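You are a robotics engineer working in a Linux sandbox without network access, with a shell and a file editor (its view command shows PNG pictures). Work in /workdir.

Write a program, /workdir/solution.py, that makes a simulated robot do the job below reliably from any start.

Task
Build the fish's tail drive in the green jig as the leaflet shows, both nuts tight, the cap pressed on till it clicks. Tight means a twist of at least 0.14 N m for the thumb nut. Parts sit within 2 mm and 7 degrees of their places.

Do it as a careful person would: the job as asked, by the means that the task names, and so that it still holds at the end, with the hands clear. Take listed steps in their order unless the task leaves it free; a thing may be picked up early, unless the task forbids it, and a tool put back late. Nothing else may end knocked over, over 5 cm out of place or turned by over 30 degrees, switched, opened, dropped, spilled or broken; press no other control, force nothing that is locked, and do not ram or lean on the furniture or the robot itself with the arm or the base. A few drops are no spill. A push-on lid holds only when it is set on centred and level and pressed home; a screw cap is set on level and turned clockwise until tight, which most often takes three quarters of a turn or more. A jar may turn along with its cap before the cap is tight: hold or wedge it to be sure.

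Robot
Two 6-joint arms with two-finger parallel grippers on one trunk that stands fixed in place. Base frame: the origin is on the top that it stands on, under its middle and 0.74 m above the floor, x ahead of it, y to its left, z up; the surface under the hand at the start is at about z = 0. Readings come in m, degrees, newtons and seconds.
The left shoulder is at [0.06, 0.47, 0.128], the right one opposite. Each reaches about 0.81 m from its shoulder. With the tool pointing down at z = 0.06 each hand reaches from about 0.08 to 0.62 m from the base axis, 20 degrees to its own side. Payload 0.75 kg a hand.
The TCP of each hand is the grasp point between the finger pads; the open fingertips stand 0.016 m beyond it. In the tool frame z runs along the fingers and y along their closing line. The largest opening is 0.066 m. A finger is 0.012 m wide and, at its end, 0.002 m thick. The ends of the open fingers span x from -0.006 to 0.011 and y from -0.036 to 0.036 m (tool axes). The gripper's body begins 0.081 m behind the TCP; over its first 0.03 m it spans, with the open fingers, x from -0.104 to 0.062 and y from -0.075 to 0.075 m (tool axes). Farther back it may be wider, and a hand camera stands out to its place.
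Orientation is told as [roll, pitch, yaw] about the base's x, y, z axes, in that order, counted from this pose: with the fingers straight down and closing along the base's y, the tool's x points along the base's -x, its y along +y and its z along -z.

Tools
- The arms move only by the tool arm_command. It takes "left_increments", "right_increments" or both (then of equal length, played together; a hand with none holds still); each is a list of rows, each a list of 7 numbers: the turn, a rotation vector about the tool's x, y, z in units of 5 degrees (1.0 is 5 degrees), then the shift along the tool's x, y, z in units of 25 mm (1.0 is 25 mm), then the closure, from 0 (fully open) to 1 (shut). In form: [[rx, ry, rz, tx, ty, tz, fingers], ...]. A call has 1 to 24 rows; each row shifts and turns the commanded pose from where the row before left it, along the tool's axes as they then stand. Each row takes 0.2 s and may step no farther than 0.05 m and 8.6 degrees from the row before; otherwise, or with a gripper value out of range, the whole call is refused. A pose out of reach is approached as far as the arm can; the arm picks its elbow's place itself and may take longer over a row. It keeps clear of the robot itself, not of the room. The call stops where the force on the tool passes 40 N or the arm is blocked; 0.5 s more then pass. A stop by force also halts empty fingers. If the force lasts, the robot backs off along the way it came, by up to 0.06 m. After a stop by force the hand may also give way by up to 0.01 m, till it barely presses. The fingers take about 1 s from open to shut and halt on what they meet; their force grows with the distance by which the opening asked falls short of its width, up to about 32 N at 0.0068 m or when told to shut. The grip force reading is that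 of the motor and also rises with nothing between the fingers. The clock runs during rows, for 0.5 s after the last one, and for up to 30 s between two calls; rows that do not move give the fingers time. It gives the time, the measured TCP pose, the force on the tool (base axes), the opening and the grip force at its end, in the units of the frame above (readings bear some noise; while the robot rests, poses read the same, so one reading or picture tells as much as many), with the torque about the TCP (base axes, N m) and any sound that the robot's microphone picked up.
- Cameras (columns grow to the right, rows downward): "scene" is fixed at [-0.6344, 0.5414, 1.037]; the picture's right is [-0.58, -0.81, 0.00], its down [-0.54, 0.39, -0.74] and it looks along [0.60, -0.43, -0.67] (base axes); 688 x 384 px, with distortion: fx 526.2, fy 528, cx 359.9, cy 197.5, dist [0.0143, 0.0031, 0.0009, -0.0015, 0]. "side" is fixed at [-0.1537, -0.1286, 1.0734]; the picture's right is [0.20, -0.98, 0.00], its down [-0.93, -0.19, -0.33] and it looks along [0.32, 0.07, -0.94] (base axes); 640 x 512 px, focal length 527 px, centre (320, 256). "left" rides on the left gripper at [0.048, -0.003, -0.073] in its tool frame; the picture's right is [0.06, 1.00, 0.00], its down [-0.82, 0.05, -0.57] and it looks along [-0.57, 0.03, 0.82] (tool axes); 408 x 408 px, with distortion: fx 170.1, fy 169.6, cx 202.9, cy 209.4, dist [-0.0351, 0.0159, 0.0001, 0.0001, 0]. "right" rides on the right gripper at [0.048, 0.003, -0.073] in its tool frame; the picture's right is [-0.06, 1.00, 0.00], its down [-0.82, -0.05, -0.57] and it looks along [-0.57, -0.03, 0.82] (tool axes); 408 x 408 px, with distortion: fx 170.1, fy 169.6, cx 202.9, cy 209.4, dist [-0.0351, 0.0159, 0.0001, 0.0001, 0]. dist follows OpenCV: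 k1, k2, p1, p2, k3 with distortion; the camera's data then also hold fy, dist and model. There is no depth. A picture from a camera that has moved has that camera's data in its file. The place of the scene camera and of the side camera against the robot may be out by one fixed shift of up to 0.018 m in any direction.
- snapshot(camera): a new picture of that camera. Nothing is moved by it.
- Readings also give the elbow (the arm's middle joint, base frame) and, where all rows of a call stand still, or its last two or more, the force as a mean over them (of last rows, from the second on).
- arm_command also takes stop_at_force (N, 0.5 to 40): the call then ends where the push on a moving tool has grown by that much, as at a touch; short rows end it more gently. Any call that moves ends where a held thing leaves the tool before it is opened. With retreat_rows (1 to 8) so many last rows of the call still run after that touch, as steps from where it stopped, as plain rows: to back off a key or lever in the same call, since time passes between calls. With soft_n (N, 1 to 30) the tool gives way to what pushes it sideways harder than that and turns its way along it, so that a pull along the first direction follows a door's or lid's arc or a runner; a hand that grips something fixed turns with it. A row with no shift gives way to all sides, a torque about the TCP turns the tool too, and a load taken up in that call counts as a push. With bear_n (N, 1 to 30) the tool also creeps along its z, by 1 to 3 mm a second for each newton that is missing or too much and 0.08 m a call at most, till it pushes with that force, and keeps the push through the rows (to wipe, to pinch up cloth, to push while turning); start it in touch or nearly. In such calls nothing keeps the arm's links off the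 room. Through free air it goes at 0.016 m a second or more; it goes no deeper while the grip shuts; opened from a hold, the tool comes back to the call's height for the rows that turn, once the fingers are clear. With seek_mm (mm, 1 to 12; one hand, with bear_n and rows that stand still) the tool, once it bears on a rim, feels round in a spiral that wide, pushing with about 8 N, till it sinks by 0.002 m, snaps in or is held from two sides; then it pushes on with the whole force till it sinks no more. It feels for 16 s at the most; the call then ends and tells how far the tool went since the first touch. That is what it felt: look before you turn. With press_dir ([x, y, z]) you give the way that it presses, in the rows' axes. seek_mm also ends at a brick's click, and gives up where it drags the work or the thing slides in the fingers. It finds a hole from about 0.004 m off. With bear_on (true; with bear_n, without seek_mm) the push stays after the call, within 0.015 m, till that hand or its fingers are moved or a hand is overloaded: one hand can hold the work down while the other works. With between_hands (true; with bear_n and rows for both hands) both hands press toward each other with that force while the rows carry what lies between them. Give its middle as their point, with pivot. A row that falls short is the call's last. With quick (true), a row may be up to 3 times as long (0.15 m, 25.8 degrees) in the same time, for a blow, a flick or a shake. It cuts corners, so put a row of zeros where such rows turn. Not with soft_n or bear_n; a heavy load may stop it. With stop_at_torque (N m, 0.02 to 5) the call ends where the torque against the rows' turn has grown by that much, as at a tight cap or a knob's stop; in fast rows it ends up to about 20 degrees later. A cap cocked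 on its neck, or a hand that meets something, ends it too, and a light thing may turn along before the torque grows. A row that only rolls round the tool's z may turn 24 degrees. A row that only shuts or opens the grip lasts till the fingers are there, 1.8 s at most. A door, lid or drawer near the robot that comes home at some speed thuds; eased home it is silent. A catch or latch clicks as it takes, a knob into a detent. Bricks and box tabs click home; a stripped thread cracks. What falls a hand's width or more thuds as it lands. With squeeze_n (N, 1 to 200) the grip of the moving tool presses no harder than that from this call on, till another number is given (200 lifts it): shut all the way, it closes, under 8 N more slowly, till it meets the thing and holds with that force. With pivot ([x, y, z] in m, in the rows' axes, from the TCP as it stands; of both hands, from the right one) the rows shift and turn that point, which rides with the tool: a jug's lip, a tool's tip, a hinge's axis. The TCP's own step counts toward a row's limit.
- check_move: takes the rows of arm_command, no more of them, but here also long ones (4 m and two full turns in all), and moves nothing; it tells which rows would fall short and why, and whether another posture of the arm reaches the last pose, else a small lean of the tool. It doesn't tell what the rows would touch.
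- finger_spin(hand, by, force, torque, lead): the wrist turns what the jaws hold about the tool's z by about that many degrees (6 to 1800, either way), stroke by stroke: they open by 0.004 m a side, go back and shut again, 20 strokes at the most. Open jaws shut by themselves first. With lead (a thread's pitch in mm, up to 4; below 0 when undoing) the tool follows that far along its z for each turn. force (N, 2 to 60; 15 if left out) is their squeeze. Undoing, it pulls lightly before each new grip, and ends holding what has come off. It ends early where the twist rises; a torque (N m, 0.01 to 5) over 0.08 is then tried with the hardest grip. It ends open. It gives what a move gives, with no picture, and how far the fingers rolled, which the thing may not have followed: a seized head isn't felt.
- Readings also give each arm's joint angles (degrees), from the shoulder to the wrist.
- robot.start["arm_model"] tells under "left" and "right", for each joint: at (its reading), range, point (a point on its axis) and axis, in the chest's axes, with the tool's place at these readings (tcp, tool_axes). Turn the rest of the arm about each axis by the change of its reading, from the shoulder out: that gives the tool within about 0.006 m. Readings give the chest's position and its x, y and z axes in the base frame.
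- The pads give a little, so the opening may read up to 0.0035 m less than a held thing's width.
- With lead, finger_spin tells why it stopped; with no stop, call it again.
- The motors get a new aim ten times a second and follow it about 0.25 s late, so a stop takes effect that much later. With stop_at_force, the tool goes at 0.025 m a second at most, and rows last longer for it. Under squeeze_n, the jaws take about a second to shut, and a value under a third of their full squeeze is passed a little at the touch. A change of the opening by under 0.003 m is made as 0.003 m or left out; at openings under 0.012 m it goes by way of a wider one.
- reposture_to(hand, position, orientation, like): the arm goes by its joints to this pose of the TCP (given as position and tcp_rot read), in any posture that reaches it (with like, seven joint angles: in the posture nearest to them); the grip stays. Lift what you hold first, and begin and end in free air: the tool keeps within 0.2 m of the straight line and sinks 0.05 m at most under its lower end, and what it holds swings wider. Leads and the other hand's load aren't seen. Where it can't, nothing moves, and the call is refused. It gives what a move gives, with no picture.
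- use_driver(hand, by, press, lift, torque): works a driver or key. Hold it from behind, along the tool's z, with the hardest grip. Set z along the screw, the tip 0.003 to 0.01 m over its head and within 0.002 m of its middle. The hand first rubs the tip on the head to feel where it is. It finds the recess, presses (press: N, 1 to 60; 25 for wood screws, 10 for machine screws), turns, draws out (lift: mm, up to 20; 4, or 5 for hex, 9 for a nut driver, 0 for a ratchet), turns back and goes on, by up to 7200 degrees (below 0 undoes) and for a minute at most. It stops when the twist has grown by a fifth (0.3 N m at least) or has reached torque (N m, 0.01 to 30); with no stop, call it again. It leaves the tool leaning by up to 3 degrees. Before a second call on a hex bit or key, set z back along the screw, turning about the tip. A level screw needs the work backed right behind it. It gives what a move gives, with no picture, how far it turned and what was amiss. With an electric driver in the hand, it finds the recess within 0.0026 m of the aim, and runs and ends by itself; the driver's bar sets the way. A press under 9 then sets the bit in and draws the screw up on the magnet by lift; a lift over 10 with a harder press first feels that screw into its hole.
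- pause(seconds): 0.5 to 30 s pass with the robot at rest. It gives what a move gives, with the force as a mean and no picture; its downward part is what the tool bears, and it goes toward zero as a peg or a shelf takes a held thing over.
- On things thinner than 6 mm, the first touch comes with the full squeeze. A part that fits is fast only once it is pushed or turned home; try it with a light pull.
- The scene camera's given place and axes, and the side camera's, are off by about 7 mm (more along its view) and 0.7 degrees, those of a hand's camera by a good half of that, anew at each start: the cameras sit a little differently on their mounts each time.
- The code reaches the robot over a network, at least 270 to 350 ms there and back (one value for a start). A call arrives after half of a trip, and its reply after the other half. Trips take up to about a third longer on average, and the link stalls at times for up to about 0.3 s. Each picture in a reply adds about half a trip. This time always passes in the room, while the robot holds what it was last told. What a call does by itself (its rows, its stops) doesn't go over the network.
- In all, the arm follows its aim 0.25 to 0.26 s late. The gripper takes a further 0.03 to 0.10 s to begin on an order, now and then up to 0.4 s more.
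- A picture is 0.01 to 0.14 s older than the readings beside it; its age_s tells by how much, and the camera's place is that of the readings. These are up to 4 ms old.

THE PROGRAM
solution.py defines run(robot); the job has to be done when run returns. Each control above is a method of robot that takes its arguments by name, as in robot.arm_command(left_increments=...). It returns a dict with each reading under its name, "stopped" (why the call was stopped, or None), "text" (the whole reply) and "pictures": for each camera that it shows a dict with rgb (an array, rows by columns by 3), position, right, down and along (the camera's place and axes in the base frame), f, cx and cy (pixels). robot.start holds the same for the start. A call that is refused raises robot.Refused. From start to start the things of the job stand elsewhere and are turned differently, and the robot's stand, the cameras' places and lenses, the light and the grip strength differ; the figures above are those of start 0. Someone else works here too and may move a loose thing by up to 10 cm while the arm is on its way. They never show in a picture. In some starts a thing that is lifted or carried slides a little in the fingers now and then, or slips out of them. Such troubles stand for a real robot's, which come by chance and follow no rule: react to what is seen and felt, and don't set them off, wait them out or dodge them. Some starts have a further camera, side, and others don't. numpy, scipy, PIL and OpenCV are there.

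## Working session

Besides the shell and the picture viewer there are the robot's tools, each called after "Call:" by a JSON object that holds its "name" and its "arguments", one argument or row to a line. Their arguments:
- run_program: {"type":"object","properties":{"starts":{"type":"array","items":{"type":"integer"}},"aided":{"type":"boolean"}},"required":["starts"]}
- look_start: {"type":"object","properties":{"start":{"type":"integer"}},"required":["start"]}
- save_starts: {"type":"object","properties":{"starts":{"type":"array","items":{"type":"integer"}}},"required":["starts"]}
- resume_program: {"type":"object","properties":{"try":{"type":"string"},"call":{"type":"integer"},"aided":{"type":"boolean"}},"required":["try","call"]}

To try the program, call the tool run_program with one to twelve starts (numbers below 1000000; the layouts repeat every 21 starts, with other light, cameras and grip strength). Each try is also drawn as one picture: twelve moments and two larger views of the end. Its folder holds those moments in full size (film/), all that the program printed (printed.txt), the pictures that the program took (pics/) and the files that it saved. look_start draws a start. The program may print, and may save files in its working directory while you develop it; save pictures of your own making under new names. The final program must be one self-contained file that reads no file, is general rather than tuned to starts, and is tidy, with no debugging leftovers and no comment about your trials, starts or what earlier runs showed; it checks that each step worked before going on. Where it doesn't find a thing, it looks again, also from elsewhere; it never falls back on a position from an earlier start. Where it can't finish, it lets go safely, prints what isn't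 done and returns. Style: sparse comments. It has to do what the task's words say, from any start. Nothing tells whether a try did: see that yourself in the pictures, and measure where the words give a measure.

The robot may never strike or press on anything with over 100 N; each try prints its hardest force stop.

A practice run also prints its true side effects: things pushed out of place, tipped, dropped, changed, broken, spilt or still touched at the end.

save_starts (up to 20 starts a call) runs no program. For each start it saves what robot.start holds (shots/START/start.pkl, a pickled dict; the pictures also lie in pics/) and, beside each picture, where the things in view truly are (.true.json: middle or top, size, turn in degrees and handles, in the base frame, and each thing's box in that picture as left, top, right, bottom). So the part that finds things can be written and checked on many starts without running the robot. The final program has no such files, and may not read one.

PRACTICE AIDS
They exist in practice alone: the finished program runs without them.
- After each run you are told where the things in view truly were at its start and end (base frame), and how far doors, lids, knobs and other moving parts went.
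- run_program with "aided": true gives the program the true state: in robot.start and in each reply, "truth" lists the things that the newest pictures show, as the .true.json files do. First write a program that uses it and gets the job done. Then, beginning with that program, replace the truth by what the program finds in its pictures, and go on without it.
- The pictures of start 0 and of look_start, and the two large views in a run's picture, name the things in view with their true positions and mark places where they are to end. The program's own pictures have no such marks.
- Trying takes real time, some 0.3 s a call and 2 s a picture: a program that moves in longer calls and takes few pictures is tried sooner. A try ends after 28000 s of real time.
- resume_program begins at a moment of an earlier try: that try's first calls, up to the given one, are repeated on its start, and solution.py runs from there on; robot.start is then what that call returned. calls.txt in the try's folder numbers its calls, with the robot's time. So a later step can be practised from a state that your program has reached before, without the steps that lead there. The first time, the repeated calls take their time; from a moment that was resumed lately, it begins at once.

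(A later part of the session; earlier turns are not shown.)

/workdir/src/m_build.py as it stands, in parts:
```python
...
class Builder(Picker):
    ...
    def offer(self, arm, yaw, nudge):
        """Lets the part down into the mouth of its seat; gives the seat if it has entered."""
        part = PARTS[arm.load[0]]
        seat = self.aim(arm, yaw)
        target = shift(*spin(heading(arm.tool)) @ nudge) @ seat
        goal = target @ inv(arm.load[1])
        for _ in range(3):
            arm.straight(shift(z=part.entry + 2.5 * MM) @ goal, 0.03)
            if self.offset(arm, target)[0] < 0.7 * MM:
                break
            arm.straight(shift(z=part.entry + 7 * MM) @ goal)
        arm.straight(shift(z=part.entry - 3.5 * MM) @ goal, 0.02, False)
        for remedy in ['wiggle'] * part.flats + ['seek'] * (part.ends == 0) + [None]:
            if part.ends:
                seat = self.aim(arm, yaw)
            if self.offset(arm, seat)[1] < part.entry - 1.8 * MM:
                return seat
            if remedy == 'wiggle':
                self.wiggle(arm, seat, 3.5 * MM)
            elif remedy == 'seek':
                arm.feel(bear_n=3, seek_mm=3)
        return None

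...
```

Call:
{"name": "run_program", "arguments": {
  "starts": [147,148,149,150,151,152],
  "aided": true
}}

```text
start 147: the program ran to its end; ended at 243 s after 82 calls; force stops 0; side effects: td chassis is still touched; picture: runs/051_start147/film.png
truly, at the start (base frame, m): drive chassis middle [0.263, 0.366, 0.024], turned 28.0 degrees; drive motor middle [0.198, 0.101, 0.008], turned 156.0 degrees; crown gear middle [0.142, 0.118, 0.008], turned 126.0 degrees; middle gear middle [0.042, 0.198, 0.008], turned -156.0 degrees; sector gear middle [0.249, 0.045, 0.017], turned 57.0 degrees; gear bridge middle [0.101, -0.248, 0.015], turned -75.0 degrees; fin arm middle [0.222, -0.462, 0.011], turned 128.0 degrees; tail fin middle [0.297, -0.343, 0.095], turned 1.0 degrees; thumb nut middle [0.2, -0.234, 0.008], turned 122.0 degrees; thumb nut middle [0.275, -0.065, 0.008], turned 89.0 degrees; shaft cap middle [0.207, -0.402, 0.007], turned -83.0 degrees; leaflet middle [0.459, -0.049, 0.133], turned -81.0 degrees; fin stand middle [0.297, -0.343, 0.012], turned -89.0 degrees; bridge rest middle [0.102, -0.251, 0.006], turned -75.0 degrees
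truly, at the end (base frame, m): drive chassis middle [0.165, -0.05, 0.036], turned -90.0 degrees; drive motor middle [0.198, 0.101, 0.008], turned 156.0 degrees; crown gear middle [0.142, 0.118, 0.008], turned 126.0 degrees; middle gear middle [0.042, 0.198, 0.008], turned -156.0 degrees; sector gear middle [0.249, 0.045, 0.017], turned 57.0 degrees; gear bridge middle [0.101, -0.248, 0.015], turned -75.0 degrees; fin arm middle [0.222, -0.462, 0.011], turned 128.0 degrees; tail fin middle [0.297, -0.343, 0.095], turned 1.0 degrees; thumb nut middle [0.2, -0.234, 0.008], turned 122.0 degrees; thumb nut middle [0.275, -0.065, 0.008], turned 89.0 degrees; shaft cap middle [0.207, -0.402, 0.007], turned -83.0 degrees; bridge rest middle [0.102, -0.251, 0.006], turned -75.0 degrees; fin stand middle [0.297, -0.343, 0.012], turned -89.0 degrees; leaflet middle [0.459, -0.049, 0.133], turned -81.0 degrees
FAILED at install chassis TypeError("can't multiply sequence by non-int of type 'numpy.bool'")

start 148: the program ran to its end; ended at 222 s after 79 calls; force stops 0; side effects: td chassis is still touched; picture: runs/051_start148/film.png
truly, at the start (base frame, m): drive chassis middle [0.229, 0.339, 0.024], turned 146.0 degrees; drive motor middle [0.005, 0.16, 0.008], turned 12.0 degrees; crown gear middle [0.259, 0.222, 0.008], turned -55.0 degrees; middle gear middle [0.203, 0.192, 0.008], turned -95.0 degrees; sector gear middle [0.234, 0.087, 0.017], turned -70.0 degrees; gear bridge middle [0.038, -0.235, 0.015], turned -104.0 degrees; fin arm middle [0.201, -0.144, 0.011], turned 87.0 degrees; tail fin middle [0.279, -0.271, 0.095], turned 0.0 degrees; thumb nut middle [0.246, -0.021, 0.008], turned -5.0 degrees; thumb nut middle [0.111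, -0.34, 0.008], turned 176.0 degrees; shaft cap middle [0.319, -0.03, 0.007], turned -48.0 degrees; leaflet middle [0.483, 0.177, 0.133], turned -79.0 degrees; fin stand middle [0.279, -0.271, 0.012], turned -90.0 degrees; bridge rest middle [0.037, -0.237, 0.006], turned -104.0 degrees
truly, at the end (base frame, m): drive chassis middle [0.166, 0.049, 0.036], turned -90.0 degrees; drive motor middle [0.005, 0.16, 0.008], turned 12.0 degrees; crown gear middle [0.259, 0.222, 0.008], turned -55.0 degrees; middle gear middle [0.203, 0.192, 0.008], turned -95.0 degrees; sector gear middle [0.234, 0.087, 0.017], turned -70.0 degrees; gear bridge middle [0.038, -0.235, 0.015], turned -104.0 degrees; fin arm middle [0.201, -0.144, 0.011], turned 87.0 degrees; tail fin middle [0.279, -0.271, 0.095], turned 0.0 degrees; thumb nut middle [0.246, -0.021, 0.008], turned -5.0 degrees; thumb nut middle [0.111, -0.34, 0.008], turned 176.0 degrees; shaft cap middle [0.319, -0.03, 0.007], turned -48.0 degrees; fin stand middle [0.279, -0.271, 0.012], turned -90.0 degrees; bridge rest middle [0.037, -0.237, 0.006], turned -104.0 degrees; leaflet middle [0.483, 0.177, 0.133], turned -79.0 degrees
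FAILED at install chassis TypeError("can't multiply sequence by non-int of type 'numpy.bool'")

start 149: the program ran to its end; ended at 237 s after 82 calls; force stops 0; side effects: td chassis is still touched; picture: runs/051_start149/film.png
truly, at the start (base frame, m): drive chassis middle [0.292, 0.372, 0.024], turned 19.0 degrees; drive motor middle [0.196, 0.179, 0.008], turned -72.0 degrees; crown gear middle [0.038, 0.09, 0.008], turned -39.0 degrees; middle gear middle [0.113, 0.172, 0.008], turned 141.0 degrees; sector gear middle [0.263, -0.14, 0.017], turned 98.0 degrees; gear bridge middle [0.002, -0.216, 0.015], turned -78.0 degrees; fin arm middle [0.264, 0.017, 0.011], turned -3.0 degrees; tail fin middle [0.148, -0.242, 0.095], turned 18.0 degrees; thumb nut middle [0.094, -0.007, 0.008], turned -92.0 degrees; thumb nut middle [0.268, -0.073, 0.008], turned 16.0 degrees; shaft cap middle [0.066, -0.342, 0.007], turned 153.0 degrees; leaflet middle [0.427, -0.016, 0.133], turned -86.0 degrees; fin stand middle [0.148, -0.242, 0.012], turned -72.0 degrees; bridge rest middle [0.002, -0.218, 0.006], turned -78.0 degrees
truly, at the end (base frame, m): drive chassis middle [0.165, -0.05, 0.038], turned -90.0 degrees; drive motor middle [0.196, 0.179, 0.008], turned -72.0 degrees; crown gear middle [0.038, 0.09, 0.008], turned -39.0 degrees; middle gear middle [0.113, 0.172, 0.008], turned 141.0 degrees; sector gear middle [0.263, -0.14, 0.017], turned 98.0 degrees; gear bridge middle [0.002, -0.216, 0.015], turned -78.0 degrees; fin arm middle [0.264, 0.017, 0.011], turned -3.0 degrees; tail fin middle [0.148, -0.242, 0.095], turned 18.0 degrees; thumb nut middle [0.094, -0.007, 0.008], turned -92.0 degrees; thumb nut middle [0.268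, -0.073, 0.008], turned 16.0 degrees; shaft cap middle [0.066, -0.342, 0.007], turned 153.0 degrees; fin stand middle [0.148, -0.242, 0.012], turned -72.0 degrees; bridge rest middle [0.002, -0.218, 0.006], turned -78.0 degrees; leaflet middle [0.427, -0.016, 0.133], turned -86.0 degrees
FAILED at install chassis TypeError("can't multiply sequence by non-int of type 'numpy.bool'")

start 150: the program ran to its end; ended at 217 s after 73 calls; force stops 0; side effects: td chassis is still touched; picture: runs/051_start150/film.png
truly, at the start (base frame, m): drive chassis middle [0.202, 0.313, 0.024], turned -125.0 degrees; drive motor middle [0.071, 0.202, 0.008], turned -109.0 degrees; crown gear middle [0.012, 0.121, 0.008], turned 119.0 degrees; middle gear middle [0.238, 0.078, 0.008], turned 25.0 degrees; sector gear middle [0.069, 0.316, 0.017], turned -67.0 degrees; gear bridge middle [0.027, -0.177, 0.015], turned -96.0 degrees; fin arm middle [0.219, -0.195, 0.011], turned 88.0 degrees; tail fin middle [0.172, -0.326, 0.095], turned 30.0 degrees; thumb nut middle [0.266, -0.057, 0.008], turned -135.0 degrees; thumb nut middle [0.213, -0.132, 0.008], turned 48.0 degrees; shaft cap middle [0.071, 0.019, 0.007], turned -161.0 degrees; fin stand middle [0.172, -0.326, 0.012], turned -60.0 degrees; leaflet middle [0.504, 0.065, 0.133], turned -89.0 degrees
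truly, at the end (base frame, m): drive chassis middle [0.165, 0.0, 0.036], turned -90.0 degrees; drive motor middle [0.071, 0.202, 0.008], turned -109.0 degrees; crown gear middle [0.012, 0.121, 0.008], turned 119.0 degrees; middle gear middle [0.238, 0.078, 0.008], turned 25.0 degrees; sector gear middle [0.069, 0.316, 0.017], turned -67.0 degrees; gear bridge middle [0.027, -0.177, 0.015], turned -96.0 degrees; fin arm middle [0.219, -0.195, 0.011], turned 88.0 degrees; tail fin middle [0.172, -0.326, 0.095], turned 30.0 degrees; thumb nut middle [0.266, -0.057, 0.008], turned -135.0 degrees; thumb nut middle [0.213, -0.132, 0.008], turned 48.0 degrees; shaft cap middle [0.071, 0.019, 0.007], turned -161.0 degrees; bridge rest middle [0.027, -0.179, 0.006], turned -96.0 degrees; fin stand middle [0.172, -0.326, 0.012], turned -60.0 degrees; leaflet middle [0.504, 0.065, 0.133], turned -89.0 degrees
FAILED at install chassis TypeError("can't multiply sequence by non-int of type 'numpy.bool'")

start 151: the program ran to its end; ended at 215 s after 74 calls; force stops 0; side effects: td chassis is still touched; picture: runs/051_start151/film.png
truly, at the start (base frame, m): drive chassis middle [0.125, 0.258, 0.024], turned -125.0 degrees; drive motor middle [0.349, 0.408, 0.008], turned 70.0 degrees; crown gear middle [0.225, 0.255, 0.008], turned 63.0 degrees; middle gear middle [0.216, 0.433, 0.008], turned 66.0 degrees; sector gear middle [0.338, 0.046, 0.017], turned -20.0 degrees; gear bridge middle [0.03, -0.198, 0.015], turned -123.0 degrees; fin arm middle [0.247, -0.109, 0.011], turned 71.0 degrees; tail fin middle [0.19, -0.265, 0.095], turned 29.0 degrees; thumb nut middle [0.254, 0.013, 0.008], turned -12.0 degrees; thumb nut middle [0.33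, -0.194, 0.008], turned -132.0 degrees; shaft cap middle [0.068, -0.343, 0.007], turned 45.0 degrees; leaflet middle [0.494, 0.081, 0.133], turned -95.0 degrees; fin stand middle [0.19, -0.265, 0.012], turned -61.0 degrees; bridge rest middle [0.029, -0.2, 0.006], turned -123.0 degrees
truly, at the end (base frame, m): drive chassis middle [0.165, 0.05, 0.036], turned -90.0 degrees; drive motor middle [0.349, 0.408, 0.008], turned 70.0 degrees; crown gear middle [0.225, 0.255, 0.008], turned 63.0 degrees; middle gear middle [0.216, 0.433, 0.008], turned 66.0 degrees; sector gear middle [0.338, 0.046, 0.017], turned -20.0 degrees; gear bridge middle [0.03, -0.198, 0.015], turned -123.0 degrees; fin arm middle [0.247, -0.109, 0.011], turned 71.0 degrees; tail fin middle [0.19, -0.265, 0.095], turned 29.0 degrees; thumb nut middle [0.254, 0.013, 0.008], turned -12.0 degrees; thumb nut middle [0.33, -0.194, 0.008], turned -132.0 degrees; shaft cap middle [0.068, -0.343, 0.007], turned 45.0 degrees; bridge rest middle [0.029, -0.2, 0.006], turned -123.0 degrees; fin stand middle [0.19, -0.265, 0.012], turned -61.0 degrees; leaflet middle [0.494, 0.081, 0.133], turned -95.0 degrees
FAILED at install chassis TypeError("can't multiply sequence by non-int of type 'numpy.bool'")

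start 152: the program ran to its end; ended at 215 s after 73 calls; force stops 0; side effects: td chassis is still touched; picture: runs/051_start152/film.png
truly, at the start (base frame, m): drive chassis middle [0.252, 0.068, 0.024], turned -77.0 degrees; drive motor middle [0.21, 0.411, 0.008], turned -108.0 degrees; crown gear middle [0.234, 0.186, 0.008], turned 100.0 degrees; middle gear middle [0.108, 0.345, 0.008], turned -16.0 degrees; sector gear middle [0.343, 0.296, 0.017], turned -140.0 degrees; gear bridge middle [0.055, -0.138, 0.015], turned -84.0 degrees; fin arm middle [0.073, -0.287, 0.011], turned 19.0 degrees; tail fin middle [0.251, -0.203, 0.095], turned -8.0 degrees; thumb nut middle [0.174, -0.24, 0.008], turned -8.0 degrees; thumb nut middle [0.252, -0.055, 0.008], turned -40.0 degrees; shaft cap middle [0.12, -0.297, 0.007], turned -65.0 degrees; leaflet middle [0.416, 0.017, 0.133], turned -90.0 degrees; fin stand middle [0.251, -0.203, 0.012], turned -98.0 degrees; bridge rest middle [0.055, -0.141, 0.006], turned -84.0 degrees
truly, at the end (base frame, m): drive chassis middle [0.164, 0.05, 0.035], turned -90.0 degrees; drive motor middle [0.21, 0.411, 0.008], turned -108.0 degrees; crown gear middle [0.234, 0.186, 0.008], turned 100.0 degrees; middle gear middle [0.108, 0.345, 0.008], turned -16.0 degrees; sector gear middle [0.343, 0.296, 0.017], turned -140.0 degrees; gear bridge middle [0.055, -0.138, 0.015], turned -84.0 degrees; fin arm middle [0.073, -0.287, 0.011], turned 19.0 degrees; tail fin middle [0.251, -0.203, 0.095], turned -8.0 degrees; thumb nut middle [0.174, -0.24, 0.008], turned -8.0 degrees; thumb nut middle [0.252, -0.055, 0.008], turned -40.0 degrees; shaft cap middle [0.12, -0.297, 0.007], turned -65.0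 degrees; bridge rest middle [0.055, -0.141, 0.006], turned -84.0 degrees; leaflet middle [0.416, 0.017, 0.133], turned -90.0 degrees; fin stand middle [0.251, -0.203, 0.012], turned -98.0 degrees
FAILED at install chassis TypeError("can't multiply sequence by non-int of type 'numpy.bool'")
```

```bash
cd /workdir; for d in runs/051*; do echo $d $(ls -l --time-style=+%T $d/ov_022.jpg $d/trace.txt | awk '{print $6}'); done
```

```text
runs/051_start147 01:25:59 01:26:49
runs/051_start148 01:25:43 01:26:27
runs/051_start149 01:25:54 01:26:43
runs/051_start150 01:26:00 01:26:41
runs/051_start151 01:26:02 01:26:42
runs/051_start152 01:25:58 01:26:41
```

```bash
cd /workdir; python - <<'E'
s=open('/workdir/src/m_build.py').read()
s=s.replace("['seek'] * (part.ends == 0)","['seek'] * (not part.ends)")
open('/workdir/src/m_build.py','w').write(s)
E
grep -h -E "wide|SLID" runs/051*/trace.txt
```

```text
[71]    wide 0.63 -> 0.63 [-0.03  0.    0.05  0.02 -0.    0.  ]
[76]    wide 0.49 -> 0.49 [-0.01  0.    0.03 -0.04 -0.   -0.  ]
[71]    wide 0.63 -> 0.62 [ 0.17 -0.02 -0.35 -0.06 -0.01 -0.  ]
[75]    wide 0.60 -> 0.60 [ 0.17 -0.03 -0.38  0.04  0.02  0.01]
[73]    wide 0.66 -> 0.66 [-0.36  0.01  0.77  0.    0.   -0.  ]
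[78]    wide 0.40 -> 0.40 [ 0.05  0.   -0.11  0.    0.    0.  ]
[65]    wide 0.68 -> 0.69 [-0.03  0.    0.03  0.01  0.01  0.  ]
[69]    wide 0.47 -> 0.47 [ 0.01  0.    0.   -0.01 -0.    0.  ]
[66]    wide 0.69 -> 0.69 [ 0.   -0.    0.   -0.01 -0.01 -0.  ]
[70]    wide 0.51 -> 0.51 [-0.41  0.01  0.89 -0.01 -0.01 -0.  ]
[67]    wide 0.62 -> 0.62 [-0.16 -0.02  0.31  0.02  0.01 -0.01]
[71]    wide 0.66 -> 0.66 [-0.05 -0.01  0.11 -0.    0.    0.  ]
```

Call:
{"name": "run_program", "arguments": {
  "starts": [147,148,149,150,151,152],
  "aided": true
}}

```text
start 147: the program did not end by itself; ended at 263 s after 88 calls; force stops 0; side effects: td chassis is still touched; picture: runs/052_start147/film.png
truly, at the start (base frame, m): drive chassis middle [0.263, 0.366, 0.024], turned 28.0 degrees; drive motor middle [0.198, 0.101, 0.008], turned 156.0 degrees; crown gear middle [0.142, 0.118, 0.008], turned 126.0 degrees; middle gear middle [0.042, 0.198, 0.008], turned -156.0 degrees; sector gear middle [0.249, 0.045, 0.017], turned 57.0 degrees; gear bridge middle [0.101, -0.248, 0.015], turned -75.0 degrees; fin arm middle [0.222, -0.462, 0.011], turned 128.0 degrees; tail fin middle [0.297, -0.343, 0.095], turned 1.0 degrees; thumb nut middle [0.2, -0.234, 0.008], turned 122.0 degrees; thumb nut middle [0.275, -0.065, 0.008], turned 89.0 degrees; shaft cap middle [0.207, -0.402, 0.007], turned -83.0 degrees; leaflet middle [0.459, -0.049, 0.133], turned -81.0 degrees; fin stand middle [0.297, -0.343, 0.012], turned -89.0 degrees; bridge rest middle [0.102, -0.251, 0.006], turned -75.0 degrees
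truly, at the end (base frame, m): drive chassis middle [0.165, -0.049, 0.034], turned -90.0 degrees; drive motor middle [0.198, 0.101, 0.008], turned 156.0 degrees; crown gear middle [0.142, 0.118, 0.008], turned 126.0 degrees; middle gear middle [0.042, 0.198, 0.008], turned -156.0 degrees; sector gear middle [0.249, 0.045, 0.017], turned 57.0 degrees; gear bridge middle [0.101, -0.248, 0.015], turned -75.0 degrees; fin arm middle [0.222, -0.462, 0.011], turned 128.0 degrees; tail fin middle [0.297, -0.343, 0.095], turned 1.0 degrees; thumb nut middle [0.2, -0.234, 0.008], turned 122.0 degrees; thumb nut middle [0.275, -0.065, 0.008], turned 89.0 degrees; shaft cap middle [0.207, -0.402, 0.007], turned -83.0 degrees; bridge rest middle [0.102, -0.251, 0.006], turned -75.0 degrees; fin stand middle [0.297, -0.343, 0.012], turned -89.0 degrees; leaflet middle [0.459, -0.049, 0.133], turned -81.0 degrees

start 148: the program ran to its end; ended at 489 s after 206 calls; force stops 0; side effects: none; picture: runs/052_start148/film.png
truly, at the start (base frame, m): drive chassis middle [0.229, 0.339, 0.024], turned 146.0 degrees; drive motor middle [0.005, 0.16, 0.008], turned 12.0 degrees; crown gear middle [0.259, 0.222, 0.008], turned -55.0 degrees; middle gear middle [0.203, 0.192, 0.008], turned -95.0 degrees; sector gear middle [0.234, 0.087, 0.017], turned -70.0 degrees; gear bridge middle [0.038, -0.235, 0.015], turned -104.0 degrees; fin arm middle [0.201, -0.144, 0.011], turned 87.0 degrees; tail fin middle [0.279, -0.271, 0.095], turned 0.0 degrees; thumb nut middle [0.246, -0.021, 0.008], turned -5.0 degrees; thumb nut middle [0.111, -0.34, 0.008], turned 176.0 degrees; shaft cap middle [0.319, -0.03, 0.007], turned -48.0 degrees; leaflet middle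 [0.483, 0.177, 0.133], turned -79.0 degrees; fin stand middle [0.279, -0.271, 0.012], turned -90.0 degrees; bridge rest middle [0.037, -0.237, 0.006], turned -104.0 degrees
truly, at the end (base frame, m): drive chassis middle [0.166, 0.049, 0.034], turned -90.0 degrees; drive motor middle [0.165, 0.09, 0.022], turned -90.0 degrees; crown gear middle [0.166, 0.062, 0.022], turned -75.0 degrees; middle gear middle [0.166, 0.042, 0.03], turned -123.0 degrees; sector gear middle [0.165, 0.017, 0.046], turned -89.0 degrees; gear bridge middle [0.038, -0.235, 0.015], turned -104.0 degrees; fin arm middle [0.201, -0.144, 0.011], turned 87.0 degrees; tail fin middle [0.279, -0.271, 0.095], turned 0.0 degrees; thumb nut middle [0.246, -0.021, 0.008], turned -5.0 degrees; thumb nut middle [0.111, -0.34, 0.008], turned 176.0 degrees; shaft cap middle [0.319, -0.03, 0.007], turned -48.0 degrees; bridge rest middle [0.037, -0.237, 0.006], turned -104.0 degrees; fin stand middle [0.279, -0.271, 0.012], turned -90.0 degrees; leaflet middle [0.483, 0.177, 0.133], turned -79.0 degrees
crown: the fingers did not close on the crown
FAILED at install sector SystemExit('sector is not seated')

start 149: the program ran to its end; ended at 1045 s after 455 calls; force stops 0; side effects: none; picture: runs/052_start149/film.png
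truly, at the start (base frame, m): drive chassis middle [0.292, 0.372, 0.024], turned 19.0 degrees; drive motor middle [0.196, 0.179, 0.008], turned -72.0 degrees; crown gear middle [0.038, 0.09, 0.008], turned -39.0 degrees; middle gear middle [0.113, 0.172, 0.008], turned 141.0 degrees; sector gear middle [0.263, -0.14, 0.017], turned 98.0 degrees; gear bridge middle [0.002, -0.216, 0.015], turned -78.0 degrees; fin arm middle [0.264, 0.017, 0.011], turned -3.0 degrees; tail fin middle [0.148, -0.242, 0.095], turned 18.0 degrees; thumb nut middle [0.094, -0.007, 0.008], turned -92.0 degrees; thumb nut middle [0.268, -0.073, 0.008], turned 16.0 degrees; shaft cap middle [0.066, -0.342, 0.007], turned 153.0 degrees; leaflet middle [0.427, -0.016, 0.133], turned -86.0 degrees; fin stand middle [0.148, -0.242, 0.012], turned -72.0 degrees; bridge rest middle [0.002, -0.218, 0.006], turned -78.0 degrees
truly, at the end (base frame, m): drive chassis middle [0.165, -0.05, 0.034], turned -90.0 degrees; drive motor middle [0.166, -0.009, 0.022], turned -90.0 degrees; crown gear middle [0.166, -0.038, 0.022], turned -149.0 degrees; middle gear middle [0.165, -0.058, 0.03], turned 167.0 degrees; sector gear middle [0.165, -0.083, 0.046], turned -89.0 degrees; gear bridge middle [0.165, -0.05, 0.042], turned -90.0 degrees; fin arm middle [0.264, 0.017, 0.011], turned -3.0 degrees; tail fin middle [0.148, -0.242, 0.095], turned 18.0 degrees; thumb nut middle [0.165, -0.121, 0.059], turned -14.0 degrees; thumb nut middle [0.166, 0.021, 0.053], turned 27.0 degrees; shaft cap middle [0.066, -0.342, 0.007], turned 153.0 degrees; fin stand middle [0.148, -0.242, 0.012], turned -72.0 degrees; bridge rest middle [0.002, -0.218, 0.006], turned -78.0 degrees; leaflet middle [0.427, -0.016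, 0.133], turned -86.0 degrees
FAILED at tighten nut 2 Trouble('no room to turn nut 2')

start 150: the program ran to its end; ended at 700 s after 272 calls; force stops 0; side effects: none; picture: runs/052_start150/film.png
truly, at the start (base frame, m): drive chassis middle [0.202, 0.313, 0.024], turned -125.0 degrees; drive motor middle [0.071, 0.202, 0.008], turned -109.0 degrees; crown gear middle [0.012, 0.121, 0.008], turned 119.0 degrees; middle gear middle [0.238, 0.078, 0.008], turned 25.0 degrees; sector gear middle [0.069, 0.316, 0.017], turned -67.0 degrees; gear bridge middle [0.027, -0.177, 0.015], turned -96.0 degrees; fin arm middle [0.219, -0.195, 0.011], turned 88.0 degrees; tail fin middle [0.172, -0.326, 0.095], turned 30.0 degrees; thumb nut middle [0.266, -0.057, 0.008], turned -135.0 degrees; thumb nut middle [0.213, -0.132, 0.008], turned 48.0 degrees; shaft cap middle [0.071, 0.019, 0.007], turned -161.0 degrees; fin stand middle [0.172, -0.326, 0.012], turned -60.0 degrees; leaflet middle [0.504, 0.065, 0.133], turned -89.0 degrees
truly, at the end (base frame, m): drive chassis middle [0.165, -0.001, 0.034], turned -90.0 degrees; drive motor middle [0.166, 0.04, 0.022], turned -90.0 degrees; crown gear middle [0.165, 0.012, 0.022], turned 109.0 degrees; middle gear middle [0.165, -0.008, 0.03], turned -26.0 degrees; sector gear middle [0.166, -0.033, 0.046], turned -90.0 degrees; gear bridge middle [0.166, -0.001, 0.042], turned -90.0 degrees; fin arm middle [0.219, -0.195, 0.011], turned 88.0 degrees; tail fin middle [0.172, -0.326, 0.095], turned 30.0 degrees; thumb nut middle [0.266, -0.057, 0.008], turned -135.0 degrees; thumb nut middle [0.213, -0.132, 0.008], turned 48.0 degrees; shaft cap middle [0.071, 0.019, 0.007], turned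 -161.0 degrees; bridge rest middle [0.027, -0.179, 0.006], turned -96.0 degrees; leaflet middle [0.504, 0.065, 0.133], turned -89.0 degrees; fin stand middle [0.172, -0.326, 0.012], turned -60.0 degrees
FAILED at install bridge SystemExit('bridge is not seated')

start 151: the program ran to its end; ended at 1421 s after 672 calls; force stops 0; side effects: none; picture: runs/052_start151/film.png
truly, at the start (base frame, m): drive chassis middle [0.125, 0.258, 0.024], turned -125.0 degrees; drive motor middle [0.349, 0.408, 0.008], turned 70.0 degrees; crown gear middle [0.225, 0.255, 0.008], turned 63.0 degrees; middle gear middle [0.216, 0.433, 0.008], turned 66.0 degrees; sector gear middle [0.338, 0.046, 0.017], turned -20.0 degrees; gear bridge middle [0.03, -0.198, 0.015], turned -123.0 degrees; fin arm middle [0.247, -0.109, 0.011], turned 71.0 degrees; tail fin middle [0.19, -0.265, 0.095], turned 29.0 degrees; thumb nut middle [0.254, 0.013, 0.008], turned -12.0 degrees; thumb nut middle [0.33, -0.194, 0.008], turned -132.0 degrees; shaft cap middle [0.068, -0.343, 0.007], turned 45.0 degrees; leaflet middle [0.494, 0.081, 0.133], turned -95.0 degrees; fin stand middle [0.19, -0.265, 0.012], turned -61.0 degrees; bridge rest middle [0.029, -0.2, 0.006], turned -123.0 degrees
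truly, at the end (base frame, m): drive chassis middle [0.165, 0.05, 0.034], turned -90.0 degrees; drive motor middle [0.166, 0.092, 0.022], turned -90.0 degrees; crown gear middle [0.166, 0.063, 0.022], turned 45.0 degrees; middle gear middle [0.165, 0.043, 0.03], turned 4.0 degrees; sector gear middle [0.166, 0.018, 0.046], turned -92.0 degrees; gear bridge middle [0.166, 0.051, 0.042], turned -91.0 degrees; fin arm middle [0.165, 0.016, 0.058], turned 91.0 degrees; tail fin middle [0.165, 0.016, 0.137], turned -89.0 degrees; thumb nut middle [0.166, 0.121, 0.053], turned -62.0 degrees; thumb nut middle [0.165, -0.021, 0.053], turned -135.0 degrees; shaft cap middle [0.165, 0.015, 0.062], turned 107.0 degrees; fin stand middle [0.191, -0.264, 0.012], turned -60.0 degrees; bridge rest middle [0.029, -0.2, 0.006], turned -123.0 degrees
finished

start 152: the program ran to its end; ended at 382 s after 140 calls; force stops 0; side effects: none; picture: runs/052_start152/film.png
truly, at the start (base frame, m): drive chassis middle [0.252, 0.068, 0.024], turned -77.0 degrees; drive motor middle [0.21, 0.411, 0.008], turned -108.0 degrees; crown gear middle [0.234, 0.186, 0.008], turned 100.0 degrees; middle gear middle [0.108, 0.345, 0.008], turned -16.0 degrees; sector gear middle [0.343, 0.296, 0.017], turned -140.0 degrees; gear bridge middle [0.055, -0.138, 0.015], turned -84.0 degrees; fin arm middle [0.073, -0.287, 0.011], turned 19.0 degrees; tail fin middle [0.251, -0.203, 0.095], turned -8.0 degrees; thumb nut middle [0.174, -0.24, 0.008], turned -8.0 degrees; thumb nut middle [0.252, -0.055, 0.008], turned -40.0 degrees; shaft cap middle [0.12, -0.297, 0.007], turned -65.0 degrees; leaflet middle [0.416, 0.017, 0.133], turned -90.0 degrees; fin stand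 middle [0.251, -0.203, 0.012], turned -98.0 degrees; bridge rest middle [0.055, -0.141, 0.006], turned -84.0 degrees
truly, at the end (base frame, m): drive chassis middle [0.166, 0.05, 0.034], turned -90.0 degrees; drive motor middle [0.21, 0.411, 0.008], turned -108.0 degrees; crown gear middle [0.166, 0.062, 0.022], turned 83.0 degrees; middle gear middle [0.108, 0.345, 0.008], turned -16.0 degrees; sector gear middle [0.343, 0.296, 0.017], turned -140.0 degrees; gear bridge middle [0.055, -0.138, 0.015], turned -84.0 degrees; fin arm middle [0.073, -0.287, 0.011], turned 19.0 degrees; tail fin middle [0.251, -0.203, 0.095], turned -8.0 degrees; thumb nut middle [0.174, -0.24, 0.008], turned -8.0 degrees; thumb nut middle [0.252, -0.055, 0.008], turned -40.0 degrees; shaft cap middle [0.12, -0.297, 0.007], turned -65.0 degrees; fin stand middle [0.251, -0.203, 0.012], turned -98.0 degrees; leaflet middle [0.416, 0.017, 0.133], turned -90.0 degrees
motor: the left arm stopped: left hand out of reach, approached as far as the arm can
motor: the left arm stopped: left hand out of reach, approached as far as the arm can
FAILED at install motor Trouble('the motor could not be put in')
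```

```bash
cd /workdir; for d in runs/052*; do echo $d $(ls -l --time-style=+%T $d/ov_022.jpg $d/trace.txt | awk '{print $6}'); done
```

```text
runs/052_start147 01:30:05 01:31:15
runs/052_start148 01:29:31 01:34:04
runs/052_start149 01:30:10 01:44:17
runs/052_start150 01:30:01 01:38:24
runs/052_start151 01:30:02 01:50:51
runs/052_start152 01:29:59 01:33:09
```

```bash
cd /workdir; free -m; dmesg 2>/dev/null | tail -3; cat /sys/fs/cgroup/memory.events 2>/dev/null; tail -5 runs/052_start147/trace.txt | cut -c1-220; cat runs/052_start147/printed.txt | tail -3; echo; grep -B6 -A3 -m1 "STATE crown" runs/052_start148/trace.txt >/dev/null; sed -n '/install crown/,/held/p' runs/052_start148/trace.txt | cut -c1-220;  grep -B3 "CHECK sector" runs/052_start148/trace.txt | cut -c1-220; echo; sed -n '/install bridge/,/CHECK/p' runs/052_start150/trace.txt | cut -c1-220; echo;  sed -n '/install motor/,/END/p' runs/052_start152/trace.txt | cut -c1-220
```

```text
               total        used        free      shared  buff/cache   available
Mem:            3984         345        3282          13         579        3638
Swap:              0           0           0
[81]    offset [0.96 7.96] xy [0.49 0.77] F [ 0.9 -4.9  0.5]
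[83]    offset [1.13 9.95] xy [ 0.31 -0.92] F [  1.8 -10.5   1.7]
[86]  works chassis pic 27 shares [0.53 0.79] tool [ 0.38  0.25  0.27  0.31  0.19 -0.12] first [ 0.07 -0.08  0.07 -0.13  0.1   0.03 -0.36] off [-0.48 -0.11  1.22 -0.31  0.38  0.02]
[86]    wide 0.53 -> 0.53 [-0.25  0.03  0.54  0.   -0.02  0.01]
[86]    offset [0.5  1.71] xy [-0.12  0.48] F [ 0.6  4.  -3. ]

[85] ==== install crown t=239 cpu 49
[85] plan crown cost 0.4 left yaw 315 lean 0
[90]  loose crown pic 30 share 0.78 moved [ 0.23 -1.07  0.4   0.    0.    0.2 ] [264.12 217.66   0.4 ] yaw 0.2 tilt 0.0 TRUTH [259. 222.] yaw -55.0 tilt 0.0 z [ 0. 16.]
[93]  loose crown pic 31 share 0.64 moved [ 0.02 -0.1   0.29  0.    0.    0.13] [264.13 217.56   0.69] yaw 0.3 tilt 0.0 TRUTH [259. 222.] yaw -55.0 tilt 0.0 z [ 0. 16.]
[96] plan crown cost 0.4 left yaw 315 lean 0
[101]  loose crown pic 32 share 0.80 moved [-0.04  0.3   0.28  0.    0.   -2.27] [264.09 217.86   0.97] yaw -1.9 tilt 0.0 TRUTH [259. 222.] yaw -44.0 tilt 0.0 z [ 0. 16.]
[104]  loose crown pic 33 share 0.71 moved [-0.01  0.26  0.03  0.    0.    0.05] [264.09 218.11   1.  ] yaw -1.9 tilt 0.0 TRUTH [259. 222.] yaw -44.0 tilt 0.0 z [ 0. 16.]
[108]    wide 0.54 -> 0.55 [ 0.29 -0.02 -0.64 -0.11  0.29 -0.03]
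[108]  held crown pic 34 share 0.54 change [-0.48  0.42  0.18  0.52  0.36 -2.5 ] gap 8.0 TRUTH [259. 222.] yaw -47.0 tilt 0.0 z [24. 40.]
[203]    wide 0.57 -> 0.56 [ 0.33 -0.07 -0.62 -0.01 -0.09  0.45]
[203]    offset [ 0.56 -0.47] xy [-0.54  0.16] F [-2.2  8.  -2.1]
[206]  works sector pic 57 shares [0.71 0.56 0.73] tool [-0.39  0.73  0.37  0.4   0.43 -0.05] first [-0.1   0.    2.51  0.49 -0.22  0.22 -0.89] off [ 0.04 -1.05  2.54  0.42 -0.41  0.5 ]
[206]  CHECK sector False TRUTH [165.  17.] yaw -89.0 tilt 0.0 z [29. 63.]

[225] ==== install bridge t=567 cpu 91
[225] plan bridge cost 0.4 right yaw 180 lean 0
[233]  loose bridge pic 66 share 0.70 moved [0.09 1.67 0.13 0.   0.   0.81] [  30.2  -177.14   12.13] yaw -96.7 tilt 0.0 TRUTH [  27. -177.] yaw -96.0 tilt 0.0 z [12. 18.]
[236]  loose bridge pic 67 share 0.63 moved [ 0.49 -0.04  0.19  0.    0.    0.09] [  30.1  -177.62   12.31] yaw -96.6 tilt 0.0 TRUTH [  27. -177.] yaw -96.0 tilt 0.0 z [12. 18.]
[240]    wide 0.56 -> 0.56 [-0.05 -0.01  0.09  0.02  0.02  0.01]
[240]  held bridge pic 68 share 0.57 change [ 0.1   0.09 -0.04  0.02 -0.16 -0.02] gap 22.8 TRUTH [  27. -176.] yaw -96.0 tilt 0.0 z [37. 43.]
[245]  works bridge pic 69 shares [0.7  0.86 0.13 0.86] tool [ 0.47  0.74  0.38  0.28 -0.18  0.04] first [-0.01 -0.04 -0.02 -0.12  0.   -0.    0.06] off [-0.37 -0.35 28.48  0.3   0.36  0.11]
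[245]    wide 0.71 -> 0.71 [-0.01  0.    0.06 -0.12 -0.02 -0.  ]
[246]    offset [ 2.05 20.21] xy [-1.34 -1.34] F [-1.3 -6.2 -2.1]
[248]    offset [ 0.35 21.32] xy [-0.19 -0.17] F [-1.2 -2.2 -1.9]
[250]  works bridge pic 70 shares [0.7  0.87 0.38 0.87] tool [ 0.6   0.4   0.44  0.13 -0.11 -0.05] first [ 0.16 -0.09 -0.08 -0.36  0.24 -0.03  0.08] off [-0.59  0.06 13.54 -0.42 -0.2   0.04]
[250]    wide 0.74 -> 0.74 [-0.3   0.05  1.21 -0.32 -0.31  0.06]
[250]    offset [ 0.64 13.78] xy [0.13 0.62] F [1.2 4.  0.4]
[252]  works bridge pic 71 shares [0.71 0.8  0.56 0.86] tool [0.35 0.56 0.29 0.66 0.08 0.07] first [ 1.07 -0.26 -0.58  0.17 -1.96 -0.28  1.79] off [ 0.22  0.09  4.05  0.62 -1.87 -0.18]
[252]    wide 0.72 -> 0.73 [-0.4   0.    2.4   0.16 -0.52  0.05]
[252]    offset [0.43 6.37] xy [ 0.14 -0.22] F [-1.2 -1.3  8.3]
[252]    offset [0.43 6.37] xy [ 0.14 -0.22] F [-1.2 -1.3  8.3]
[252]    WIGGLE
[252]    offset [0.43 6.37] xy [ 0.14 -0.22] F [-1.2 -1.3  8.3]
[254]  works bridge pic 72 shares [0.73 0.79 0.57 0.85] tool [0.41 0.52 0.23 0.55 0.06 0.01] first [ 0.51 -0.11 -0.39  0.02 -1.47 -0.25  1.65] off [ 0.46  0.19  3.28  0.06 -1.14 -0.3 ]
[254]    wide 0.74 -> 0.74 [-0.61 -0.02  1.3  -0.03 -0.08  0.03]
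[254]    offset [0.74 4.69] xy [ 0.22 -0.45] F [ -2.2 -11.1   3.5]
[254]    offset [0.74 4.69] xy [ 0.22 -0.45] F [ -2.2 -11.1   3.5]
[254]    WIGGLE
[254]    offset [0.74 4.69] xy [ 0.22 -0.45] F [ -2.2 -11.1   3.5]
[256]  works bridge pic 73 shares [0.74 0.8  0.56 0.85] tool [ 0.58  0.51  0.35  0.6   0.03 -0.03] first [ 0.19  0.   -0.19  0.22 -1.55 -0.2   1.22] off [ 0.26  0.29  2.76  0.32 -1.33 -0.2 ]
[256]    wide 0.75 -> 0.75 [-0.58  0.02  1.28  0.13 -0.25  0.04]
[256]    offset [0.62 4.41] xy [ 0.32 -0.26] F [-1.6 -7.9  2.7]
[256]    offset [0.62 4.41] xy [ 0.32 -0.26] F [-1.6 -7.9  2.7]
[256]    WIGGLE
[256]    offset [0.62 4.41] xy [ 0.32 -0.26] F [-1.6 -7.9  2.7]
[257]    BACK OFF
[259]  works bridge pic 74 shares [0.62 0.84 0.36 0.86] tool [ 0.62  1.14  0.28  0.77  0.03 -0.05] first [ 0.07  0.21  0.2   0.02 -2.28  0.   -0.15] off [-1.   -0.57 28.34 -0.03 -2.24  0.2 ]
[259]    SLID 0.62 -> 0.71 [-1.85 -0.07 -0.03  0.11  0.91 -0.06]
[259]  works bridge pic 74 shares [0.71 0.83 0.4  0.86] tool [ 0.62  1.17  0.32  0.8   0.02 -0.04] first [-0.02  0.03  0.06  0.11 -0.12  0.03 -0.25] off [-2.8  -0.6  28.55  0.23 -3.26  0.29]
[260]    offset [ 0.84 19.11] xy [ 0.59 -0.39] F [ 0.  -1.9 -2.9]
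[262]    offset [ 1.14 21.16] xy [-0.02 -1.13] F [-0.8 -4.9 -1.9]
[264]    offset [ 0.86 21.19] xy [ 0.05 -0.85] F [-2.2 -7.3 -3.1]
[267]  works bridge pic 75 shares [0.75 0.85 0.57 0.87] tool [ 0.33  0.56  0.24  0.47  0.09 -0.04] first [ 0.16 -0.11 -0.24  0.01  0.65 -0.03  0.69] off [-0.57  0.04 14.45 -0.41  0.16 -0.19]
[267]    wide 0.77 -> 0.77 [-0.23  0.    0.59  0.03 -0.1   0.01]
[267]    offset [ 0.64 14.64] xy [0.16 0.51] F [-1.7 -5.8 -1.7]
[269]  works bridge pic 76 shares [0.76 0.81 0.72 0.85] tool [ 0.53 -0.01  0.21  0.07 -0.01 -0.06] first [ 0.02 -0.08 -0.2  -0.02  0.53  0.02  0.82] off [-0.12  0.17 -1.09 -0.63  0.91 -0.35]
[269]    wide 0.78 -> 0.77 [-0.3   0.03  0.91  0.04 -0.24  0.03]
[269]    offset [0.62 0.04] xy [0.17 0.12] F [-0.8 -3.4 -1.9]
[272]  works bridge pic 77 shares [0.71 0.8  0.71 0.85] tool [ 0.1   0.54  0.48  0.48  0.42 -0.09] first [ 0.17  0.48 -4.36 -0.12  3.33 -0.02  1.23] off [-0.05  0.01 -4.28 -0.14  3.34 -0.34]
[272]  CHECK bridge False TRUTH [166.  -1.] yaw -90.0 tilt 0.0 z [39. 45.]

[124] ==== install motor t=348 cpu 77
[124] plan motor cost 2.0 left yaw 0 lean 24
[130]  loose motor pic 41 share 0.61 moved [-1.79 -0.47  0.14  0.    0.   -0.09] [215.43 410.71   0.14] yaw -108.1 tilt 0.0 TRUTH [210. 411.] yaw -108.0 tilt 0.0 z [ 0. 15.]
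[132] plan motor cost 2.1 left yaw 0 lean 24
[138]  loose motor pic 42 share 0.62 moved [ 0.17 -0.04 -0.    0.    0.   -0.09] [215.34 410.56   0.14] yaw -108.2 tilt 0.0 TRUTH [210. 411.] yaw -108.0 tilt 0.0 z [ 0. 15.]
[140] END Traceback (most recent call last):
```

```bash
cd /workdir; sed -n '/tighten nut 1/,/CHECK/p' runs/052_start151/trace.txt | cut -c1-200 | awk '/roll/{printf "%s %s %s; ",$3,$4,$6; next} {print}'; sed -n '/tighten nut 2/,/CHECK/p' runs/052_start151/trace.txt | cut -c1-200 | awk '/roll/{printf "%s %s %s; ",$3,$4,$6; next} {print}';sed -n '/tighten nut 1/,/CHECK/p' runs/052_start149/trace.txt | cut -c1-200 | awk '/roll/{printf "%s %s %s; ",$3,$4,$6; next} {print}'; grep -E "====|CHECK|SLID|!!|BACK|WIGG|SEEK" runs/052_start151/trace.txt | cut -c1-110
```

```text
[283] ==== tighten nut 1 t=703 cpu 121
[288]  works nut 1 pic 82 shares [0.74 0.85 0.17 0.77] tool [ 0.64  1.67  0.21  1.08 -0.65  0.08] first [-0.38 -0.15 -1.32  0.53  0.2   0.04  0.54] off [-0.42 -0.46 -1.15  0.68  0.35 44.94]
300 ->149.9 0.02; 300 ->149.9 0.07; 300 ->150.0 0.07; 300 ->149.7 0.03; 300 ->149.7 0.12; 12 ->-138.1 0.08; 12 ->-126.2 0.08; 12 ->-31.2 0.22; 4 ->-27.8 0.30; [400]  works nut 1 pic 83 shares [0.89 0.67 0.   0.69] tool [ 0.21 -0.14  0.07  0.05 -0.59  0.03] first [ 0.39 -0.09  1.26  0.26 -0.67 -0.48  0.03] off [-0.2   0.34 -5.09  0.55 -0.62 44.1 ]
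[400]  CHECK nut 1 True TRUTH [166. 121.] yaw -63.0 tilt 0.0 z [45. 61.]
[431] ==== tighten nut 2 t=958 cpu 129
[437]  works nut 2 pic 91 shares [0.87 0.89 0.69 0.58] tool [-0.22  0.01  0.85  0.36 -0.09  0.16] first [-0.   -0.69  0.35 -1.03 -0.53 -0.1   0.48] off [ 0.28  0.52  0.16 -0.24 -1.18 87.05]
300 ->149.5 0.04; 300 ->149.3 0.01; 300 ->149.5 -0.02; 300 ->149.3 0.02; 300 ->149.3 0.05; 12 ->65.1 0.10; 12 ->117.2 0.08; 12 ->-126.9 0.08; 12 ->-62.9 0.08; 12 ->-34.7 0.08; 12 ->-6.9 0.10; 12 ->-43.0 0.09; 4 ->-39.3 0.09; 4 ->-35.7 0.24; [559]  works nut 2 pic 92 shares [0.88 0.84 0.75 0.66] tool [ 0.67 -0.66  0.74 -0.3  -0.46 -0.12] first [-0.13  0.34  0.06  1.47  0.59 -0.26  0.37] off [-0.44 -0.08 -6.1   0.89  1.64 87.29]
[559]  CHECK nut 2 True TRUTH [164. -21.] yaw -136.0 tilt 0.0 z [45. 61.]
[303] ==== tighten nut 1 t=773 cpu 127
[308]  works nut 1 pic 83 shares [0.74 0.8  0.43 0.81] tool [ 0.19 -0.11  0.32 -0.03 -0.09  0.01] first [-0.23  0.19 -0.93 -0.   -0.11  0.11  0.35] off [ -0.05   0.21  -0.88   0.13  -0.05 105.8 ]
300 ->149.6 0.06; 300 ->149.4 0.05; 300 ->149.5 0.05; 300 ->149.6 0.04; 300 ->149.3 0.04; 12 ->17.5 0.08; 12 ->89.3 0.08; 12 ->-90.7 0.08; 12 ->-18.3 0.08; 12 ->-30.6 0.09; 12 ->-19.4 0.18; 4 ->-15.4 0.24; [426]  works nut 1 pic 84 shares [0.77 0.55 0.7  0.61] tool [-0.04 -0.33  0.82 -0.1  -0.22 -0.09] first [ 0.07 -0.65  0.32 -1.11 -0.15  1.88  0.6 ] off [  0.2    0.13  -5.81  -0.66  -1.16 108.33]
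[426]  CHECK nut 1 True TRUTH [166.  21.] yaw 27.0 tilt 0.0 z [45. 61.]
[53] ==== install chassis t=140 cpu 32
[78]  CHECK chassis True TRUTH [165.  50.] yaw -90.0 tilt 0.0 z [10. 57.]
[78] ==== install crown t=225 cpu 50
[102]  CHECK crown True TRUTH [165.  63.] yaw 45.0 tilt 0.0 z [14. 30.]
[102] ==== install motor t=277 cpu 57
[127]    WIGGLE
[129]    BACK OFF
[139]    WIGGLE
[141]    BACK OFF
[156]  CHECK motor True TRUTH [165.  91.] yaw -90.0 tilt 0.0 z [14. 29.]
[156] ==== install middle t=396 cpu 71
[186]  CHECK middle True TRUTH [166.  42.] yaw 4.0 tilt 0.0 z [22. 37.]
[186] ==== install sector t=462 cpu 78
[214]  CHECK sector True TRUTH [166.  17.] yaw -91.0 tilt 0.0 z [29. 63.]
[214] ==== install bridge t=524 cpu 85
[241]    WIGGLE
[243]    WIGGLE
[245]    WIGGLE
[246]    BACK OFF
[251]    SLID 0.70 -> 0.77 [-0.38  0.46  4.05 -0.18 -3.02  0.44]
[256]  CHECK bridge True TRUTH [166.  51.] yaw -90.0 tilt 0.0 z [39. 45.]
[256] ==== install nut 1 t=644 cpu 117
[283]  CHECK nut 1 True TRUTH [166. 121.] yaw -56.0 tilt 0.0 z [51. 67.]
[283] ==== tighten nut 1 t=703 cpu 121
[400]  CHECK nut 1 True TRUTH [166. 121.] yaw -63.0 tilt 0.0 z [45. 61.]
[400] ==== install nut 2 t=889 cpu 124
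[426]    WIGGLE
[431]  CHECK nut 2 True TRUTH [165. -21.] yaw -138.0 tilt 0.0 z [51. 67.]
[431] ==== tighten nut 2 t=958 cpu 129
[559]  CHECK nut 2 True TRUTH [164. -21.] yaw -136.0 tilt 0.0 z [45. 61.]
[559] ==== install arm t=1166 cpu 131
[582]    WIGGLE
[587]  CHECK arm True TRUTH [166.  16.] yaw 179.0 tilt 0.0 z [47. 69.]
[587] ==== install cap t=1231 cpu 141
[621]  CHECK cap True TRUTH [165.  16.] yaw 107.0 tilt 0.0 z [57. 70.]
[621] ==== press  t=1303 cpu 146
[635]    !! snap 
[639]  CHECK cap True TRUTH [166.  15.] yaw 107.0 tilt 0.0 z [55. 68.]
[639] ==== install fin t=1339 cpu 148
[670]  CHECK fin True TRUTH [165.  16.] yaw 1.0 tilt 0.0 z [ 55. 220.]
```

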